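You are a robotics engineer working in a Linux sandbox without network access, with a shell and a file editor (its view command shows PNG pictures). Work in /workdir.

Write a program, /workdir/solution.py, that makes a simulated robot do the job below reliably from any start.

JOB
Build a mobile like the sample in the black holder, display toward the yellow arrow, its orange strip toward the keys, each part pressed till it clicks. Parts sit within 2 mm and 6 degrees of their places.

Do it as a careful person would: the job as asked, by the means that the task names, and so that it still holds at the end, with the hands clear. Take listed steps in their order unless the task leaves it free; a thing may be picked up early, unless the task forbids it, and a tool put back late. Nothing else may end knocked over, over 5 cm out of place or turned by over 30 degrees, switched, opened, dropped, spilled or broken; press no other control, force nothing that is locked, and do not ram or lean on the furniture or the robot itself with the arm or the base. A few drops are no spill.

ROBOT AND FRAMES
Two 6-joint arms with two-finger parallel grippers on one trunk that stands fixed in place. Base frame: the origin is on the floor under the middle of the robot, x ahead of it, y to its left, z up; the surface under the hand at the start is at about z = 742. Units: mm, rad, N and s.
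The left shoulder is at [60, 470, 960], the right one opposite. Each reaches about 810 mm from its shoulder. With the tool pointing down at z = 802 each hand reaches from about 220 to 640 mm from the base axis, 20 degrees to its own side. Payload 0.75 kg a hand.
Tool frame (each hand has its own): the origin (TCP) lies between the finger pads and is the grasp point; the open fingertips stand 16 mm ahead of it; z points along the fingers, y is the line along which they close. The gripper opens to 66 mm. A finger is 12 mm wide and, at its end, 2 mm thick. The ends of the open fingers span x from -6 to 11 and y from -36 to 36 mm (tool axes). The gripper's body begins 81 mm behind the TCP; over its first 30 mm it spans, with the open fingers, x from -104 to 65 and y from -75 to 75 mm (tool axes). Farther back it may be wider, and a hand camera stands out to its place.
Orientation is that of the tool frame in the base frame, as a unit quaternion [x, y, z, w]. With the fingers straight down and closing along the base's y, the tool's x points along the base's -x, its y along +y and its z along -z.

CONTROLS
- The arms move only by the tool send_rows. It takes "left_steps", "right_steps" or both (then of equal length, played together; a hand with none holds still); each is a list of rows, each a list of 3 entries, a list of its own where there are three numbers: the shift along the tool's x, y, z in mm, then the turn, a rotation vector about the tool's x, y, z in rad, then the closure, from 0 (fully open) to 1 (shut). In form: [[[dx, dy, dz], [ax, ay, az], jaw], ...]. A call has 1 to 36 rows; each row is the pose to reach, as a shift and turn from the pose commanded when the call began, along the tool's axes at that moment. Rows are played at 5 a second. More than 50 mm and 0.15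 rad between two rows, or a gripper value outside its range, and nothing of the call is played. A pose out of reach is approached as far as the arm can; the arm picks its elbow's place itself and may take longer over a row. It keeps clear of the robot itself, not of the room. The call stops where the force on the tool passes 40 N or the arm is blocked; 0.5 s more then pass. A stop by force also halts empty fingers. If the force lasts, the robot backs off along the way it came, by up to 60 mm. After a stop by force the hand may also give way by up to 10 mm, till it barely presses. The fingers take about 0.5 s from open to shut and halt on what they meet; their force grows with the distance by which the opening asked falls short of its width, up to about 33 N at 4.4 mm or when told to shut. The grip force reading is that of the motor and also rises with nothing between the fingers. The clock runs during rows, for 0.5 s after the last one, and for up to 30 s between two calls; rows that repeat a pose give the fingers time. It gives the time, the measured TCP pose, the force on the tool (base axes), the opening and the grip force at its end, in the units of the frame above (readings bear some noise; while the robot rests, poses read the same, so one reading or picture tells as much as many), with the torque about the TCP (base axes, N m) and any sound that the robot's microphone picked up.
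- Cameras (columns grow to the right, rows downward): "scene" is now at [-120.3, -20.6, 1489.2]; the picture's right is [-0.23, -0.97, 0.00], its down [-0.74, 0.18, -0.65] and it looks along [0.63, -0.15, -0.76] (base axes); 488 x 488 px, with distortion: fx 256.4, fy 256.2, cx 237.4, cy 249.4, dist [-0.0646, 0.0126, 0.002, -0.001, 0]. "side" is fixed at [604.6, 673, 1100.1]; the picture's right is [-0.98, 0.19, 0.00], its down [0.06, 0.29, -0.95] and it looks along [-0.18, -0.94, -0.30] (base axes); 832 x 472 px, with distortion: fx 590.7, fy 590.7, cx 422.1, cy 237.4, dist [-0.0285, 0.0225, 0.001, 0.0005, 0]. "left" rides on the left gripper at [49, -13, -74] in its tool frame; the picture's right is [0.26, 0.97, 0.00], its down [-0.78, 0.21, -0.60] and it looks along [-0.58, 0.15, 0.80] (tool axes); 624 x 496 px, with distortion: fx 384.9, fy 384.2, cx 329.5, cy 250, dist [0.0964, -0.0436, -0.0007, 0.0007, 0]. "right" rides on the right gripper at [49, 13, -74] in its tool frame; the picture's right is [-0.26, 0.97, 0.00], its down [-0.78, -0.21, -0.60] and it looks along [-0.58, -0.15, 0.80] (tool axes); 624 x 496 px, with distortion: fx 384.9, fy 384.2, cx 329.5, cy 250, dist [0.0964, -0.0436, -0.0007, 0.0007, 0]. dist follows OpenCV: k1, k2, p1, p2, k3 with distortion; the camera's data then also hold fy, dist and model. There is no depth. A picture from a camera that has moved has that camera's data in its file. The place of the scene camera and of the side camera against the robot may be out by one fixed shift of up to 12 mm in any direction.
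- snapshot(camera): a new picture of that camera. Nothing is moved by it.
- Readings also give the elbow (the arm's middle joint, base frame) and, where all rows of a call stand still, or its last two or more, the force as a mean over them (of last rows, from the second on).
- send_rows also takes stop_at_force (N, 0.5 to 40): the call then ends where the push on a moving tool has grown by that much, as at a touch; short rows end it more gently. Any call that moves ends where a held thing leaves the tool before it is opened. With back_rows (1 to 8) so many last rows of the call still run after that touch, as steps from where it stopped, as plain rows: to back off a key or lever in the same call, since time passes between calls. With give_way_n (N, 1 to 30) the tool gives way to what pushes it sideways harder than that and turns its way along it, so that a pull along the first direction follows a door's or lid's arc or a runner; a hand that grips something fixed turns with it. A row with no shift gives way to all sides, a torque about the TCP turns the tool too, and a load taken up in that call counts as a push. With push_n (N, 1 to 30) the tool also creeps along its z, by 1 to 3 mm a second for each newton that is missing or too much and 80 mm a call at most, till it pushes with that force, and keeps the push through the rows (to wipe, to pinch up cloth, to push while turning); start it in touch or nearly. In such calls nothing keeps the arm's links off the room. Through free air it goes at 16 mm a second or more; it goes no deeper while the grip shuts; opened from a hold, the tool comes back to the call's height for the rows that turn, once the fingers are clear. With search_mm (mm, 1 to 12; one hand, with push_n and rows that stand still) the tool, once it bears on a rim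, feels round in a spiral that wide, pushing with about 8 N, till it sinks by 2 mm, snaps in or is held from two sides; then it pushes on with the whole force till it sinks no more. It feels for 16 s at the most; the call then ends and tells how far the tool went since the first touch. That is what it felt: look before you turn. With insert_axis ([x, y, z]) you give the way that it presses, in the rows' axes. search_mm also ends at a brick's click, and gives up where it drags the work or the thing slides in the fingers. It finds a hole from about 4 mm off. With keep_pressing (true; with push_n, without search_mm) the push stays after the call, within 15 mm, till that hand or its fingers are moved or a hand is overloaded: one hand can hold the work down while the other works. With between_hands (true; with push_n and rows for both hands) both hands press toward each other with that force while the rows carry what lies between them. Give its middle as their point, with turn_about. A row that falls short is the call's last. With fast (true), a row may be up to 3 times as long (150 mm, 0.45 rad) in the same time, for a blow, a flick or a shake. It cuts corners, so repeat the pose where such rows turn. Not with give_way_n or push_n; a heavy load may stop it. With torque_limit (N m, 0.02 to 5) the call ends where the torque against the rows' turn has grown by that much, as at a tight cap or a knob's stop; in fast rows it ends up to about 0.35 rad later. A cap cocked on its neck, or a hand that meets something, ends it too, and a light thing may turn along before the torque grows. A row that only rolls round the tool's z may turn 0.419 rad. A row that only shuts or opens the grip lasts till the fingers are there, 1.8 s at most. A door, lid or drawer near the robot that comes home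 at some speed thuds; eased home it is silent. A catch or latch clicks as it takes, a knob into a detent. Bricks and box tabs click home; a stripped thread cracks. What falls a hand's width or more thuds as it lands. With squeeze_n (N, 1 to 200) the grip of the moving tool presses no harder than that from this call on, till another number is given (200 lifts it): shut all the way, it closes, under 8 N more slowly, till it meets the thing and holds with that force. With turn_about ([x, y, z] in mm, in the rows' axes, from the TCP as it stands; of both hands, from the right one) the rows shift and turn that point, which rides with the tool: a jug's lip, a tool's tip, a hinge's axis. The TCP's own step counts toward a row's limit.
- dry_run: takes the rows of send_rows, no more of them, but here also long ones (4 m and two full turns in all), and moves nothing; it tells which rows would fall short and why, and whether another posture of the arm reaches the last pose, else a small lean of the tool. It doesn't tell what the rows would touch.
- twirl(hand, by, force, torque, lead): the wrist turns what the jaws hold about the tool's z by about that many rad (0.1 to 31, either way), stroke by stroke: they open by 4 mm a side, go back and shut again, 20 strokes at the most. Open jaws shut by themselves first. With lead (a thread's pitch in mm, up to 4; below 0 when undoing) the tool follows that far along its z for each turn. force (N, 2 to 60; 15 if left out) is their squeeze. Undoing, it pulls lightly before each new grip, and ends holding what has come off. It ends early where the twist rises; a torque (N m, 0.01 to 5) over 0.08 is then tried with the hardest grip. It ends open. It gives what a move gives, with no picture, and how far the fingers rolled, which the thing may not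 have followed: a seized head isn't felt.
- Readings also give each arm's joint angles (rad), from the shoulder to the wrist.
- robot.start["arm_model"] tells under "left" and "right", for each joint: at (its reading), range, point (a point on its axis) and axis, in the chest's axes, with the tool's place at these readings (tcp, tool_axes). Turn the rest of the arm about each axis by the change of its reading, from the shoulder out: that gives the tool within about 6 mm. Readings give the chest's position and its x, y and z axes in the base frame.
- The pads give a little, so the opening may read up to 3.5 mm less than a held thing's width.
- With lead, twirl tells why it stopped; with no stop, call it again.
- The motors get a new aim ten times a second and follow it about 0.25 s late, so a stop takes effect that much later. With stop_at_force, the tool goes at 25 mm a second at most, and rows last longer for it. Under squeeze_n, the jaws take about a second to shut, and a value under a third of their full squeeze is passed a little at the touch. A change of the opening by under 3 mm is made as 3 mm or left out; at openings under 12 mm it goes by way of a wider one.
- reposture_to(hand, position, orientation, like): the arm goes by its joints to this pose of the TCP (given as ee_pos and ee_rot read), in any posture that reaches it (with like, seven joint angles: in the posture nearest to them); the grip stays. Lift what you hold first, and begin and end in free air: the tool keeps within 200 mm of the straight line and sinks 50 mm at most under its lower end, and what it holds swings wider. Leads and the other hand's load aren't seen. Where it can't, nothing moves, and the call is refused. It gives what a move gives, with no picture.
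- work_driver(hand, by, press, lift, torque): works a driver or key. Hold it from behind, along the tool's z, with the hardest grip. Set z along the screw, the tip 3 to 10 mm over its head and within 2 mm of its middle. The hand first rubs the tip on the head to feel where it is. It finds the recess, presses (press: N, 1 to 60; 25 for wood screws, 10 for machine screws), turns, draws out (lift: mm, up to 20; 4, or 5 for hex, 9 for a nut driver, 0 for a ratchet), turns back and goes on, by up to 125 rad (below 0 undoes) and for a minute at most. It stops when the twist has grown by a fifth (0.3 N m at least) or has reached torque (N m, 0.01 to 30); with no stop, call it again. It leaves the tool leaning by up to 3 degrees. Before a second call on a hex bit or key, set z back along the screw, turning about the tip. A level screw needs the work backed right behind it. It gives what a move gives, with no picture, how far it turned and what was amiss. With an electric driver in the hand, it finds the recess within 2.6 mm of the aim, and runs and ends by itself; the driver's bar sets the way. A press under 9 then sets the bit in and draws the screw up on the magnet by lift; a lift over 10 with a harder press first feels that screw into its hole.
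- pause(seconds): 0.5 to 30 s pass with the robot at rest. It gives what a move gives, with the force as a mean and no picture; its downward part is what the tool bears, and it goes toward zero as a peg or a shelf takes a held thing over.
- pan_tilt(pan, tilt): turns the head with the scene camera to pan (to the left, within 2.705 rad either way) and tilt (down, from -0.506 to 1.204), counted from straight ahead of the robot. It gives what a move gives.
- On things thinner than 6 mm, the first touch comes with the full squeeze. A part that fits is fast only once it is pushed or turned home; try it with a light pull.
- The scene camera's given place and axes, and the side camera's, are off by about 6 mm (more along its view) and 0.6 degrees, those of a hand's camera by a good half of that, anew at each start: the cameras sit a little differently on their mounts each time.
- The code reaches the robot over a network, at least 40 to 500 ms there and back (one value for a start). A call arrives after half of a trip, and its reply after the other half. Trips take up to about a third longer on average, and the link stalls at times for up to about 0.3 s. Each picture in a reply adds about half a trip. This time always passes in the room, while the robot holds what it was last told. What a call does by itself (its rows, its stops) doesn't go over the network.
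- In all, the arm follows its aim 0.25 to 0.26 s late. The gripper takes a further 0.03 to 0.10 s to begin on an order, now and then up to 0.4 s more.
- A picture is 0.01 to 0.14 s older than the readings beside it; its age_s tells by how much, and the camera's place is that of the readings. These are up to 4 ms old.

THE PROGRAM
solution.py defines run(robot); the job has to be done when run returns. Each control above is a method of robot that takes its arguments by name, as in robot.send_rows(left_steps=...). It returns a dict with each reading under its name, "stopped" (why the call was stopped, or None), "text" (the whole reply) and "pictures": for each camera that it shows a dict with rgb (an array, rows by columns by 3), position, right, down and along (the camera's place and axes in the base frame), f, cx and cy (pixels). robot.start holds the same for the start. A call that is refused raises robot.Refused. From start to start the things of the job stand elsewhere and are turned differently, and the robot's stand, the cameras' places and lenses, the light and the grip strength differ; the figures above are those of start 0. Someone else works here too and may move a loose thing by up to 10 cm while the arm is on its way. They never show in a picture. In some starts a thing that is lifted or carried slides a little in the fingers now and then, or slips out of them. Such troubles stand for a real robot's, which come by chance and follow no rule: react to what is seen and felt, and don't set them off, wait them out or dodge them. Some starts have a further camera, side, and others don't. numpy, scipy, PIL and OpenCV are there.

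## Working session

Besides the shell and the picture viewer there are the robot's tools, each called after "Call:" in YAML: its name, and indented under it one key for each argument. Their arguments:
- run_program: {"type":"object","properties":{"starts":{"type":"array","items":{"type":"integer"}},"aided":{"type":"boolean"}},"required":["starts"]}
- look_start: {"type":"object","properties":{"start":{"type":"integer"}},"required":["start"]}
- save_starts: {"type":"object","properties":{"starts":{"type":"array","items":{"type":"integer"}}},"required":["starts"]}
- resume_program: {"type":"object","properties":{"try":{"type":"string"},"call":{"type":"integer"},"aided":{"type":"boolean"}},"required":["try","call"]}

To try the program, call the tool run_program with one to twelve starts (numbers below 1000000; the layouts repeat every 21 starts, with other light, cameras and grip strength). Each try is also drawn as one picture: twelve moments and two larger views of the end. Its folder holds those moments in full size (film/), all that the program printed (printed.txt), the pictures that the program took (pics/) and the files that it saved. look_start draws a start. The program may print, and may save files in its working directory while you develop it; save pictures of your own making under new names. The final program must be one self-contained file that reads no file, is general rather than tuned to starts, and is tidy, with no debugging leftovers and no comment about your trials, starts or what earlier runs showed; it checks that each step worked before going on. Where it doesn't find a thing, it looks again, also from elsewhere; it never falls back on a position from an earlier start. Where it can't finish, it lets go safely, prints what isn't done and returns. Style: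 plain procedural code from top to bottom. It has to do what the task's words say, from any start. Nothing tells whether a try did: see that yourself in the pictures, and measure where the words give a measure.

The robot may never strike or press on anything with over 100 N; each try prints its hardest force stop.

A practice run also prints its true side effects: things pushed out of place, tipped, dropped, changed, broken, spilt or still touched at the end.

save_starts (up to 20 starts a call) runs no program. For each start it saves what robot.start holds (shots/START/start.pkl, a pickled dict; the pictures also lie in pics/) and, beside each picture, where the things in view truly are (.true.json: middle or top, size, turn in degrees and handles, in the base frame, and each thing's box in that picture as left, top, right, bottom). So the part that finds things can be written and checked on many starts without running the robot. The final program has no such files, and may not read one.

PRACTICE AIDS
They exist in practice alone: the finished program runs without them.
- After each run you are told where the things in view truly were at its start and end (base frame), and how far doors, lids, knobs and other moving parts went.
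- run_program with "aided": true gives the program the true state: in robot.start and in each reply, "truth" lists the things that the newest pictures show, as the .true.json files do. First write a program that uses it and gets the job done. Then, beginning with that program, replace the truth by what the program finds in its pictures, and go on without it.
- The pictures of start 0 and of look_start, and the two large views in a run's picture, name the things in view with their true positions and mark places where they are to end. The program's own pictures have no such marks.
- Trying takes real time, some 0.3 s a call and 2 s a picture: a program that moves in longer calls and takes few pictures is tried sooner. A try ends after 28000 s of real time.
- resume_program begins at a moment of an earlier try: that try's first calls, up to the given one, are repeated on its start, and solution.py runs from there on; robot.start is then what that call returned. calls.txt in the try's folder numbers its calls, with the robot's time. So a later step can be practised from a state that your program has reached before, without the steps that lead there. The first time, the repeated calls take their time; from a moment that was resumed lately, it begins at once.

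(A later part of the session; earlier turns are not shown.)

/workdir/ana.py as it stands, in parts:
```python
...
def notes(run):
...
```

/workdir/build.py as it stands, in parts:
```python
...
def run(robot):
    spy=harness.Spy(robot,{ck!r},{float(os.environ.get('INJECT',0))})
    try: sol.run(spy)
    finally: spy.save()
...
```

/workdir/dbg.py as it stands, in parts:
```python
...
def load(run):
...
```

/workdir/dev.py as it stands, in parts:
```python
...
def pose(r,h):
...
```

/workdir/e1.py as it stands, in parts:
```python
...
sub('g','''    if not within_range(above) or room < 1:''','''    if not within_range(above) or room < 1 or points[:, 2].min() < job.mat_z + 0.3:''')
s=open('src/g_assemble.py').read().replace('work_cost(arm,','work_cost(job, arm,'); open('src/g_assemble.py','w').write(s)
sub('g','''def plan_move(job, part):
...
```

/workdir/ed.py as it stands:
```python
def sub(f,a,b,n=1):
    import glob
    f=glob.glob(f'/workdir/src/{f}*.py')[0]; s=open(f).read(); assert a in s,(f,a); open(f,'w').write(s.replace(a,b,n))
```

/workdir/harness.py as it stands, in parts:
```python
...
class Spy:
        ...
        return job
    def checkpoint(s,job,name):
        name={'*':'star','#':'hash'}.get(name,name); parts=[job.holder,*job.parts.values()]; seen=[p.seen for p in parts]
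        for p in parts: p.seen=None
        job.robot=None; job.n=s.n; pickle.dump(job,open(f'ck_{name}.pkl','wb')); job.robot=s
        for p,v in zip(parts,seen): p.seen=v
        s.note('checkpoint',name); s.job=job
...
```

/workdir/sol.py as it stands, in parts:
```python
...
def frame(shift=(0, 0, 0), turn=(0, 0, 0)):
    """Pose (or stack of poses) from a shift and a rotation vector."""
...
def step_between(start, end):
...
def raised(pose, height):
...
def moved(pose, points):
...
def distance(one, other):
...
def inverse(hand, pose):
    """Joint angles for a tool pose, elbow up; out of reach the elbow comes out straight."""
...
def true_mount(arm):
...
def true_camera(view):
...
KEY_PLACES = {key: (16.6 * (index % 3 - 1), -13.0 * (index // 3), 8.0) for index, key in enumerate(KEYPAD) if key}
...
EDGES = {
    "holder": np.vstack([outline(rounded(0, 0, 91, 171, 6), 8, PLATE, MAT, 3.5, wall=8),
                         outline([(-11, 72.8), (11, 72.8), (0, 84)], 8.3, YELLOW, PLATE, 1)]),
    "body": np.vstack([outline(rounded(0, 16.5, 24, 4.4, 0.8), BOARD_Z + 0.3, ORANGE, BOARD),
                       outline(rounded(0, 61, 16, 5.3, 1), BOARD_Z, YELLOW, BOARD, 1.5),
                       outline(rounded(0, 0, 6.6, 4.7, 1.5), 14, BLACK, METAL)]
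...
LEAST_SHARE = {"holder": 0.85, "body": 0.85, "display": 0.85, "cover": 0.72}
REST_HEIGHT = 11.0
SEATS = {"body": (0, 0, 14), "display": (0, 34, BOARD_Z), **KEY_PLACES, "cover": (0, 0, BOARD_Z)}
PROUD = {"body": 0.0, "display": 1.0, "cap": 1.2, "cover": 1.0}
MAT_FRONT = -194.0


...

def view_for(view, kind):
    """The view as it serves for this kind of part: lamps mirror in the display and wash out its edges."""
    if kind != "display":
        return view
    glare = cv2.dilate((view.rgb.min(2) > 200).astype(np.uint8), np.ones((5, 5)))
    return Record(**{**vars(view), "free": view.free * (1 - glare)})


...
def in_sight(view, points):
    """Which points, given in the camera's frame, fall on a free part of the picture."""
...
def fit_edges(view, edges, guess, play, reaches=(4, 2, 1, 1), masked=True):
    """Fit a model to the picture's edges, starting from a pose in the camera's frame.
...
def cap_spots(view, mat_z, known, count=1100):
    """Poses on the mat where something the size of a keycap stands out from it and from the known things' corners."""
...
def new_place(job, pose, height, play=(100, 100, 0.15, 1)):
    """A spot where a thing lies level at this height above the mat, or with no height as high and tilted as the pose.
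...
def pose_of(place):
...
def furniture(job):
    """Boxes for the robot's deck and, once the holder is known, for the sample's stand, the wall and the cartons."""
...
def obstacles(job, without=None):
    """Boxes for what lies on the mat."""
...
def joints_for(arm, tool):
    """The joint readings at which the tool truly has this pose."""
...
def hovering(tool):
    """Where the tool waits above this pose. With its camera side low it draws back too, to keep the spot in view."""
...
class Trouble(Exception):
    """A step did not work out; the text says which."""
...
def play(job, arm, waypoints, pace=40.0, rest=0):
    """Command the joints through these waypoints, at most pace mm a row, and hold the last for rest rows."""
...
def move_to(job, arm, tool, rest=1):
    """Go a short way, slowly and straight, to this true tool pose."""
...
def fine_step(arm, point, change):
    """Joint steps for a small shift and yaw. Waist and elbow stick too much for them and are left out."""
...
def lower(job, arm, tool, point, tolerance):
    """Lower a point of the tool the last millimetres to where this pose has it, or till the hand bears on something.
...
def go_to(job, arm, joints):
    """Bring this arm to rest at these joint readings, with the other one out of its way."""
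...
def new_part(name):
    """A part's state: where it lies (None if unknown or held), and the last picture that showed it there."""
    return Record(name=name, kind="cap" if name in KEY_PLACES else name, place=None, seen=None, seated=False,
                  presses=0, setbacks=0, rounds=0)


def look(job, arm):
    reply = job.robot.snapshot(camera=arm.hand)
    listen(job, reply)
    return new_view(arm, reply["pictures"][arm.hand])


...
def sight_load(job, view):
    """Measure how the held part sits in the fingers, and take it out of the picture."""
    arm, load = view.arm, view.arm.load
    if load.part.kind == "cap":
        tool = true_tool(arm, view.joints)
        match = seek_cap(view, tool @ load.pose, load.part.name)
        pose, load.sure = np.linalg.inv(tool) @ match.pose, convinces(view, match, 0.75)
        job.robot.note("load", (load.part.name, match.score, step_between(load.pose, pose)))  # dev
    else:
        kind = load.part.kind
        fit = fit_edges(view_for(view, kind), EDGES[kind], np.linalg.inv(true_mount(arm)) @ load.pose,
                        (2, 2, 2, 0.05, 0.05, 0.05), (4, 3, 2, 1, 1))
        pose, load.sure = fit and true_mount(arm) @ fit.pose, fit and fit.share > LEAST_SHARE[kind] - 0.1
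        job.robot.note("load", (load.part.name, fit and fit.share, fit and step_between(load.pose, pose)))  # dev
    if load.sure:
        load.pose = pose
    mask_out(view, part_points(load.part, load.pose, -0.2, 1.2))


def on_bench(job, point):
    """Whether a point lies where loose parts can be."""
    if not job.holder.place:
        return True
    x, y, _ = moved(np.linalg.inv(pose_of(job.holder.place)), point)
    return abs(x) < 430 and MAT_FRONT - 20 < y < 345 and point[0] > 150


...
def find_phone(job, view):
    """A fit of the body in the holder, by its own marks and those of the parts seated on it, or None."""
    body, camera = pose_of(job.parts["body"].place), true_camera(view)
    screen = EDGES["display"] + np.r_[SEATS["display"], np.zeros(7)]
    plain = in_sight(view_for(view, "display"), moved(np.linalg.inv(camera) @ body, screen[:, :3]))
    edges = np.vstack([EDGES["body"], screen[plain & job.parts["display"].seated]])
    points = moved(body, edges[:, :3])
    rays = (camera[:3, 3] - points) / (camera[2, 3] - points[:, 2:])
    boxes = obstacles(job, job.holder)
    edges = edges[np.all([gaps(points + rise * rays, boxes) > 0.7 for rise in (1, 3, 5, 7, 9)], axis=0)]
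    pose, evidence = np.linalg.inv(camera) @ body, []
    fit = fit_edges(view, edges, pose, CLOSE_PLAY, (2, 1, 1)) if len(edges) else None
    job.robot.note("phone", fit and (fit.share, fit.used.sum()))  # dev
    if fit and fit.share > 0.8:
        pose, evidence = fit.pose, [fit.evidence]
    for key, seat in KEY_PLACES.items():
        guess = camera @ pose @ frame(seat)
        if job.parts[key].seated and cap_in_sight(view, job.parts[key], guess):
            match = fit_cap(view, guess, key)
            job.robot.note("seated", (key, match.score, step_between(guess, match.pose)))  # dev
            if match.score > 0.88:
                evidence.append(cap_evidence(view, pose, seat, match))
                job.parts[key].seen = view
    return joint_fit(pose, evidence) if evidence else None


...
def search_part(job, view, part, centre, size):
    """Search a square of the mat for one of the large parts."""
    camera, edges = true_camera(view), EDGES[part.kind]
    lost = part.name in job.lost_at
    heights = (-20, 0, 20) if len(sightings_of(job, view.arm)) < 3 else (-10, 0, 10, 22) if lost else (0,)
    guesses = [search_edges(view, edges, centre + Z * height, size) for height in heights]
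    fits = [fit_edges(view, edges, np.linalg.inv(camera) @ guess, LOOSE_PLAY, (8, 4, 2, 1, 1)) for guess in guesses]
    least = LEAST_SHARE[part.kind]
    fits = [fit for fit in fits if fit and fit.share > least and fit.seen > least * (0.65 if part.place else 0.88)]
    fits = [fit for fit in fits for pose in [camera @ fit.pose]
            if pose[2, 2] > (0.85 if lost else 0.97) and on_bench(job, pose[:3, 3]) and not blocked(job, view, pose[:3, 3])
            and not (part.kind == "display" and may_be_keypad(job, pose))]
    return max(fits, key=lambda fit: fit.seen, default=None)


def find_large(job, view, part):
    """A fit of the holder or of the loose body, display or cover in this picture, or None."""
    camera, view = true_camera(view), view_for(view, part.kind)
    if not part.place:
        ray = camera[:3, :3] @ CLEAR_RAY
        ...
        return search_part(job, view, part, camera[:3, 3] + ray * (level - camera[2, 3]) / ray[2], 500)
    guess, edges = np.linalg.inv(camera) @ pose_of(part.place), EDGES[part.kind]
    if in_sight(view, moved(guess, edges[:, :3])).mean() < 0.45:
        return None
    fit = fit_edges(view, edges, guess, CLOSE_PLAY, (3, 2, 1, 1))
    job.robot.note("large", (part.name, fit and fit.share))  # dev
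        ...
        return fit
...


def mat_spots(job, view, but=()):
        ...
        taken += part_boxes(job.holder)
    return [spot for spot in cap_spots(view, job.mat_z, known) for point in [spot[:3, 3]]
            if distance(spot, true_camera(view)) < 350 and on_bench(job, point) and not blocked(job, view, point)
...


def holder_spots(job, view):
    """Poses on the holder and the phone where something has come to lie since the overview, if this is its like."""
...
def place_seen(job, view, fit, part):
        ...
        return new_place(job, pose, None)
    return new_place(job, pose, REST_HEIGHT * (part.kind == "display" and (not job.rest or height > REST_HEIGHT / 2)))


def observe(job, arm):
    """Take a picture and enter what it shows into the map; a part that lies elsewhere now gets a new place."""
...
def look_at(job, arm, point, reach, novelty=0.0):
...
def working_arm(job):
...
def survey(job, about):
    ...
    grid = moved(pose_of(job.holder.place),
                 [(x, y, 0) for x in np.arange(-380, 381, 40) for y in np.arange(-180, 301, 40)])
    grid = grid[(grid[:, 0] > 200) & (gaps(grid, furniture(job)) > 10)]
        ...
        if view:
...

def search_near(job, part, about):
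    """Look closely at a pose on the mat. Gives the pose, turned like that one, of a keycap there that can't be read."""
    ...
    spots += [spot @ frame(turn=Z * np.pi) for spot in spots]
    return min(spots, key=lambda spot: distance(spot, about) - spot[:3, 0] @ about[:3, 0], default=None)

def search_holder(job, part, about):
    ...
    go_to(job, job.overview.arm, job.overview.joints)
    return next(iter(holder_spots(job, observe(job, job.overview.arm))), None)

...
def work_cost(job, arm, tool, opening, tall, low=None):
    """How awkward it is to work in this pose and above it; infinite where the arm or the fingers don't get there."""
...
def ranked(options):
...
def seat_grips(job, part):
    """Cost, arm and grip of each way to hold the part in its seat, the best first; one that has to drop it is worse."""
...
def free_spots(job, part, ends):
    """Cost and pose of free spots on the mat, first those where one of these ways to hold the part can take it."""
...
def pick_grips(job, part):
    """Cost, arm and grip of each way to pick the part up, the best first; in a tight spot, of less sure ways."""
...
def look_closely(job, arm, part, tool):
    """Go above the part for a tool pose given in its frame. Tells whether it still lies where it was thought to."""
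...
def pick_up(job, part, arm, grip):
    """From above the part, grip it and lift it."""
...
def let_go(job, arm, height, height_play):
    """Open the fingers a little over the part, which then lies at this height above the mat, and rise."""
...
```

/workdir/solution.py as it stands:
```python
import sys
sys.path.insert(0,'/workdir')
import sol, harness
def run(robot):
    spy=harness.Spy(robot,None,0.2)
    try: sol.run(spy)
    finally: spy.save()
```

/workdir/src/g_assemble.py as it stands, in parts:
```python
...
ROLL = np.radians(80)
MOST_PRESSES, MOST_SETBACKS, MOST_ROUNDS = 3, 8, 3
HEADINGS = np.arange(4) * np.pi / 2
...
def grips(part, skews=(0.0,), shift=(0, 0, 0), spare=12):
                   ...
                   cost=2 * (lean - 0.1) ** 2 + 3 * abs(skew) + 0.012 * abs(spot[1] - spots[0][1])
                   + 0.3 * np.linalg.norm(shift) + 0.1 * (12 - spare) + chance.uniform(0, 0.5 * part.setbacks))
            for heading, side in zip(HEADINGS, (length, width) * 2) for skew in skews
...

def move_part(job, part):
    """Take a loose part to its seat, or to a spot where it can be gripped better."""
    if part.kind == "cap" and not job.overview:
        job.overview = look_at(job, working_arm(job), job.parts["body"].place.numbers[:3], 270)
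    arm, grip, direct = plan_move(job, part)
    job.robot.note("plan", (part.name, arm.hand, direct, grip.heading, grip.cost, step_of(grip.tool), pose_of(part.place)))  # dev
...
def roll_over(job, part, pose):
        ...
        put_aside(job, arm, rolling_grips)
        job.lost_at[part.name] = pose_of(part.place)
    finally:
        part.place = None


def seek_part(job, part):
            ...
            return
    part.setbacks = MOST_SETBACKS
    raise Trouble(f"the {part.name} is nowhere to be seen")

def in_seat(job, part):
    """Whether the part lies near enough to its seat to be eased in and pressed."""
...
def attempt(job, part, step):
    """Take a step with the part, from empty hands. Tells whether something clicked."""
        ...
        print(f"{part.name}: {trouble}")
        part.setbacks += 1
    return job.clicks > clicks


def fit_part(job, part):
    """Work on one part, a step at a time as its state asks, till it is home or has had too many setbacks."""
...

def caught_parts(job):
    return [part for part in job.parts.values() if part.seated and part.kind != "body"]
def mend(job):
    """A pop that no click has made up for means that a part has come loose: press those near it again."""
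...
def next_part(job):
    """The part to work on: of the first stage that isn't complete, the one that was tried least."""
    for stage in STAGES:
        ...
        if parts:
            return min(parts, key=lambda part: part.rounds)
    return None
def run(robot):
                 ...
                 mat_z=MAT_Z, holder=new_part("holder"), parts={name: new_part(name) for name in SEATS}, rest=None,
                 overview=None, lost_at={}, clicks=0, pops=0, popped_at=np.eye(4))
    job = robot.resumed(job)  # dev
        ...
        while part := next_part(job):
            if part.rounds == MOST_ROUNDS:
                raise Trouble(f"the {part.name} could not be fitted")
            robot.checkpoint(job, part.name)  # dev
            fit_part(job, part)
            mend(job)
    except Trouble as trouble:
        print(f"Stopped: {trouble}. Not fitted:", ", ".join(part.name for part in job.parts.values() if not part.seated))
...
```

```bash
cd /workdir && cat > t70.py <<'E'
# is the phone confirmed in the views over the seat?
from ana import *
from collections import Counter
C=Counter(); M=[]
for run in sys.argv[1:]:
    last=None; ph=None
    for n,k,r,tag in notes(run):
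        if n=='phone': ph=r
        if n=='observe': last=(k['n'],[e for e in r[0] if e[0]=='body'],ph)
        if n in('set_in','lies') and r[0]!='body':
            kind='cap' if r[0] in KEY_PLACES else r[0]
            ok=bool(last[1]) and last[1][0][1]<=9; C[n,kind,ok]+=1
            if not ok: M.append((run[-8:],n,r[0],last[0],last[1],last[2] and (round(float(last[2][0]),2),int(last[2][1]))))
print(sorted(C.items()))
for m in M[:60]: print(m)
E
OPENBLAS_NUM_THREADS=1 python t70.py $(cd runs; ls -d 027_* 026_*)
```

```text
[(('lies', 'cap', np.True_), 324), (('lies', 'cover', np.True_), 21), (('lies', 'display', np.True_), 23), (('set_in', 'cap', False), 4), (('set_in', 'cap', np.True_), 359), (('set_in', 'cover', False), 20), (('set_in', 'display', False), 5), (('set_in', 'display', np.True_), 18)]
('_start18', 'set_in', 'cover', 952, [], None)
('_start20', 'set_in', 'display', 146, [], None)
('_start20', 'set_in', 'cover', 886, [], None)
('_start22', 'set_in', 'cover', 863, [], None)
('_start24', 'set_in', 'cover', 950, [], None)
('_start26', 'set_in', 'cover', 917, [], None)
('_start27', 'set_in', 'display', 169, [], None)
('_start28', 'set_in', 'call', 210, [], None)
('_start28', 'set_in', '4', 418, [], None)
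('_start28', 'set_in', 'cover', 770, [], None)
('_start29', 'set_in', 'cover', 927, [], None)
('_start30', 'set_in', 'cover', 899, [], None)
('_start31', 'set_in', 'cover', 836, [], None)
('_start36', 'set_in', 'cover', 1031, [], None)
('6_start4', 'set_in', '7', 918, [], None)
('start101', 'set_in', 'cover', 989, [], None)
('start102', 'set_in', 'display', 240, [], (0.03, 99))
('start103', 'set_in', 'display', 141, [], None)
('start103', 'set_in', '1', 600, [], None)
('start103', 'set_in', 'cover', 980, [], None)
('start104', 'set_in', 'cover', 913, [], None)
('start105', 'set_in', 'cover', 1103, [], None)
('start106', 'set_in', 'cover', 983, [], None)
('start107', 'set_in', 'cover', 854, [], None)
('start108', 'set_in', 'cover', 914, [], None)
('start109', 'set_in', 'cover', 1060, [], None)
('start110', 'set_in', 'cover', 1181, [], None)
('start111', 'set_in', 'display', 181, [], None)
('start111', 'set_in', 'cover', 1121, [], None)
```

```bash
cd /workdir && cp -r src src_ctx7a && cat > tmp/edit3.py <<'E'
from ed import sub
# bare table beside the mat
sub('b',"MAT_FRONT = -194.0\n","MAT_FRONT, MAT_SIDE, MAT_THICKNESS = -194.0, 400.0, 2.0\n")
sub('f','''    return abs(x) < 430 and MAT_FRONT - 20 < y < 345 and point[0] > 150
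''','''    return abs(x) < MAT_SIDE + 110 and MAT_FRONT - 20 < y < 345 and point[0] > 150


def floor_at(job, pose):
    """The height above the mat of what lies under this pose: the mat itself or the bare table beside it."""
    beside = job.holder.place and abs(step_between(pose_of(job.holder.place), pose)[0]) > MAT_SIDE
    return -MAT_THICKNESS if beside else 0.0
''')
sub('f','''    return [spot for spot in cap_spots(view, job.mat_z, known) for point in [spot[:3, 3]]''',
'''    return [raised(spot, floor_at(job, spot)) for spot in cap_spots(view, job.mat_z, known) for point in [spot[:3, 3]]''')
sub('f','''    return new_place(job, pose, REST_HEIGHT * (part.kind == "display" and (not job.rest or height > REST_HEIGHT / 2)))
''','''    on_rest = part.kind == "display" and (not job.rest or height > REST_HEIGHT / 2)
    return new_place(job, pose, REST_HEIGHT if on_rest else floor_at(job, pose))
''')
sub('f',"for x in np.arange(-380, 381, 40)","for x in np.arange(-460, 461, 40)")
# blanks
sub('f','''def search_near(job, part, about):''','''def worth_trying(job, spots):
    """The spots without those at which the fingers have failed time and again to get hold of anything."""
    return [spot for spot in spots if sum(distance(spot, blank) < 8 for blank in job.blanks) < 3]


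def search_near(job, part, about):''')
sub('f',"    return min(spots, key=lambda spot: distance(spot, about)","    return min(worth_trying(job, spots), key=lambda spot: distance(spot, about)")
sub('f',"    return next(iter(holder_spots(job, observe(job, job.overview.arm))), None)","    return next(iter(worth_trying(job, holder_spots(job, observe(job, job.overview.arm)))), None)")
sub('g','''        job.lost_at[part.name] = pose_of(part.place)
    finally:''','''        job.lost_at[part.name] = pose_of(part.place)
    except Trouble:
        job.blanks.append(pose)
        raise
    finally:''')
# the body with parts on it
sub('b','''MAT_FRONT, MAT_SIDE''','''SEATED_SCREEN = EDGES["display"] + np.r_[SEATS["display"], np.zeros(7)]
MAT_FRONT, MAT_SIDE''')
sub('f','''def look(job, arm):''','''def model_for(job, view, part):
    """A large part's edges and the view as it serves for them. What sits on the body hides most of its own."""
    if part.kind == "body" and job.parts["display"].seated:
        return np.vstack([EDGES["body"][EDGES["body"][:, 1] > 55], SEATED_SCREEN]), without_glare(view)
    return EDGES[part.kind], without_glare(view) if part.kind == "display" else view


def look(job, arm):''')
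sub('c','''def view_for(view, kind):
    """The view as it serves for this kind of part: lamps mirror in the display and wash out its edges."""
    if kind != "display":
        return view
''','''def without_glare(view):
    """The view as it serves for the display, in which lamps mirror and wash out the edges."""
''')
sub('f','''        kind = load.part.kind
        fit = fit_edges(view_for(view, kind), EDGES[kind], np.linalg.inv(true_mount(arm)) @ load.pose,
                        (2, 2, 2, 0.05, 0.05, 0.05), (4, 3, 2, 1, 1))
        pose, load.sure = fit and true_mount(arm) @ fit.pose, fit and fit.share > LEAST_SHARE[kind] - 0.1
''','''        edges, plain = model_for(job, view, load.part)
        fit = fit_edges(plain, edges, np.linalg.inv(true_mount(arm)) @ load.pose,
                        (2, 2, 2, 0.05, 0.05, 0.05), (4, 3, 2, 1, 1))
        pose, load.sure = fit and true_mount(arm) @ fit.pose, fit and fit.share > LEAST_SHARE[load.part.kind] - 0.1
''')
sub('f','''    screen = EDGES["display"] + np.r_[SEATS["display"], np.zeros(7)]
    plain = in_sight(view_for(view, "display"), moved(np.linalg.inv(camera) @ body, screen[:, :3]))
    edges = np.vstack([EDGES["body"], screen[plain & job.parts["display"].seated]])
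''','''    plain = in_sight(without_glare(view), moved(np.linalg.inv(camera) @ body, SEATED_SCREEN[:, :3]))
    edges = np.vstack([EDGES["body"], SEATED_SCREEN[plain & job.parts["display"].seated]])
''')
sub('f','''    camera, edges = true_camera(view), EDGES[part.kind]
    lost =''','''    camera, (edges, view) = true_camera(view), model_for(job, view, part)
    lost =''')
sub('f','''    camera, view = true_camera(view), view_for(view, part.kind)
    if not part.place:''','''    camera, (edges, plain) = true_camera(view), model_for(job, view, part)
    if not part.place:''')
sub('f','''    guess, edges = np.linalg.inv(camera) @ pose_of(part.place), EDGES[part.kind]
    if in_sight(view, moved(guess, edges[:, :3])).mean() < 0.45:
        return None
    fit = fit_edges(view, edges, guess''','''    guess = np.linalg.inv(camera) @ pose_of(part.place)
    if in_sight(plain, moved(guess, edges[:, :3])).mean() < 0.45:
        return None
    fit = fit_edges(plain, edges, guess''')
# one loop of steps
sub('f',"presses=0, setbacks=0, rounds=0)","presses=0, setbacks=0, effort=0)")
sub('g',"MOST_PRESSES, MOST_SETBACKS, MOST_ROUNDS = 3, 8, 3","MOST_PRESSES, PATIENCE = 3, 40")
sub('g',"chance.uniform(0, 0.5 * part.setbacks))","chance.uniform(0, 0.5 * (part.setbacks % 8)))")
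sub('g','''    if part.kind == "cap" and not job.overview:
        job.overview = look_at(job, working_arm(job), job.parts["body"].place.numbers[:3], 270)
''','''    if part.kind != "body" and part.setbacks:
        review(job, part)
''')
sub('g','''def move_part(job, part):''','''def review(job, part):
    """Take an overview of the holder, and check that work on this part has left the phone lying in it."""
    body = job.parts["body"]
    for reach, novelty in ((270, 0), (220, 1), (250, 1)):
        job.overview = look_at(job, working_arm(job), body.place.numbers[:3], reach, novelty)
        if job.overview and body.seen is job.overview:
            return
    body.seated, body.presses, job.overview = False, 0, None
    raise Trouble(f"the body has left its place during work on the {part.name}")


def move_part(job, part):''')
sub('g',"    part.setbacks = MOST_SETBACKS\n","    part.effort += PATIENCE\n")
sub('g',"        part.setbacks += 1\n","        part.setbacks, part.effort = part.setbacks + 1, part.effort + 3\n")
s=open('src/g_assemble.py').read()
a=s.index("def fit_part"); b=s.index("def caught_parts")
open('src/g_assemble.py','w').write(s[:a]+s[b:])
sub('g','''of the first stage that isn't complete, the one that was tried least."""''','''the first of the first stage that isn't complete. One that gives trouble has to wait."""''')
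sub('g',"key=lambda part: part.rounds)","key=lambda part: part.effort // PATIENCE)")
sub('g','''            if part.rounds == MOST_ROUNDS:
                raise Trouble(f"the {part.name} could not be fitted")
            robot.checkpoint(job, part.name)  # dev
            fit_part(job, part)
            mend(job)
''','''            if part.effort > 3 * PATIENCE:
                raise Trouble(f"the {part.name} could not be fitted")
            part.effort or robot.checkpoint(job, part.name)  # dev
            part.effort += 1
            if attempt(job, part, next_step) and in_seat(job, part):
                part.seated = True
            if part.seated:
                mend(job)
                attempt(job, part, review)
''')
sub('g',"overview=None, lost_at={},","overview=None, lost_at={}, blanks=[],")
E
PYTHONPATH=. python tmp/edit3.py && python build.py && python -c "import sol" && grep -n "view_for\|MOST_SETBACKS\|\.rounds" src/*.py
```

```text
(no output)
```

```bash
cd /workdir && cat > scen.py <<'E'
# dev only: practice situations made on purpose
import sol, numpy as np
from sol import *
def lay(job,part,pose):
    """carry the part to the pose, then make the program believe it is still where it was"""
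    old=part.place; spy=job.robot; inj,spy.inject=spy.inject,0; seated=part.seated; part.seated=False
    try:
        tall,low=furniture(job),obstacles(job,part)
        ways=ranked((c+work_cost(job,a,raised(pose,3)@g.tool,g.opening,tall,low),a,g) for c,a,g in pick_grips(job,part))
        if not ways: print('  [scenario] no way'); return
        _,arm,grip=ways[0]
        if not look_closely(job,arm,part,grip.tool): print('  [scenario] not there'); return
        old=part.place
        pick_up(job,part,arm,grip)
        tool=pose@np.linalg.inv(arm.load.pose); go_to(job,arm,joints_for(arm,hovering(tool)))
        move_to(job,arm,raised(tool,7)); lower(job,arm,raised(tool,-0.5),arm.load.pose[:3,3],3.0); let_go(job,arm,0.0,0.15)
        part.place=old; print('  [scenario] moved',part.name,'call',spy.n)
    except Trouble as t: print('  [scenario]',t)
    finally: spy.inject=inj; part.seated=seated
def install(spy,which):
    print('  [scenario]',which)
    if which=='twist':
        push=sol.push
        def twisted(job,arm,point,forces):
            if forces==(10,16) and job.robot.tag in KEY_PLACES:
                sign=spy.rng.choice([-1,1]); push(job,arm,point,(6,))
                for _ in range(3): play(job,arm,[inverse(arm.hand,arm.command)+fine_step(arm,point,np.array([0,0,0,0.09*sign]))],rest=1)
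            push(job,arm,point,forces)
        sol.push=twisted
    def hook(job,name):
        H=pose_of(job.holder.place)
        if which=='phone' and name in('4','7'):
            body=job.parts['body']; held=[p for p in job.parts.values() if p.seated and p is not body]
            body.seated=False; spots=free_spots(job,body,seat_grips(job,body)); body.seated=True
            lay(job,body,spots[int(spy.rng.integers(8))][1])
            attempt(job,job.parts[name],review)
        if which=='offmat' and name in('6','1','9'):
            part=job.parts[name]
            if part.place: lay(job,part,H@frame((spy.rng.uniform(405,470),spy.rng.uniform(-150,-20),-2),Z*spy.rng.uniform(0,6.28)))
    spy.hook=hook
E
python - <<'E'
s=open('harness.py').read()
s=s.replace("""    def checkpoint(s,job,name):
""","""    def checkpoint(s,job,name):
        if 'hook' in s.__dict__ and name!='last' and name not in s.__dict__.setdefault('hooked',set()): s.hooked.add(name); s.job=job; s.hook(job,name)
""")
open('harness.py','w').write(s)
s=open('build.py').read()
s=s.replace("    try: sol.run(spy)","    kinds={os.environ.get('SCEN','').split()!r}\n    if kinds:\n        import scen; scen.install(spy,kinds[int(spy.rng.integers(len(kinds)))])\n    try: sol.run(spy)")
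open('build.py','w').write(s)
E
SCEN="twist phone offmat" INJECT=0.08 python build.py; cat solution.py; python -c "import scen"
```

```text
import sys
sys.path.insert(0,'/workdir')
import sol, harness
def run(robot):
    spy=harness.Spy(robot,None,0.08)
    kinds=['twist', 'phone', 'offmat']
    if kinds:
        import scen; scen.install(spy,kinds[int(spy.rng.integers(len(kinds)))])
    try: sol.run(spy)
    finally: spy.save()
```

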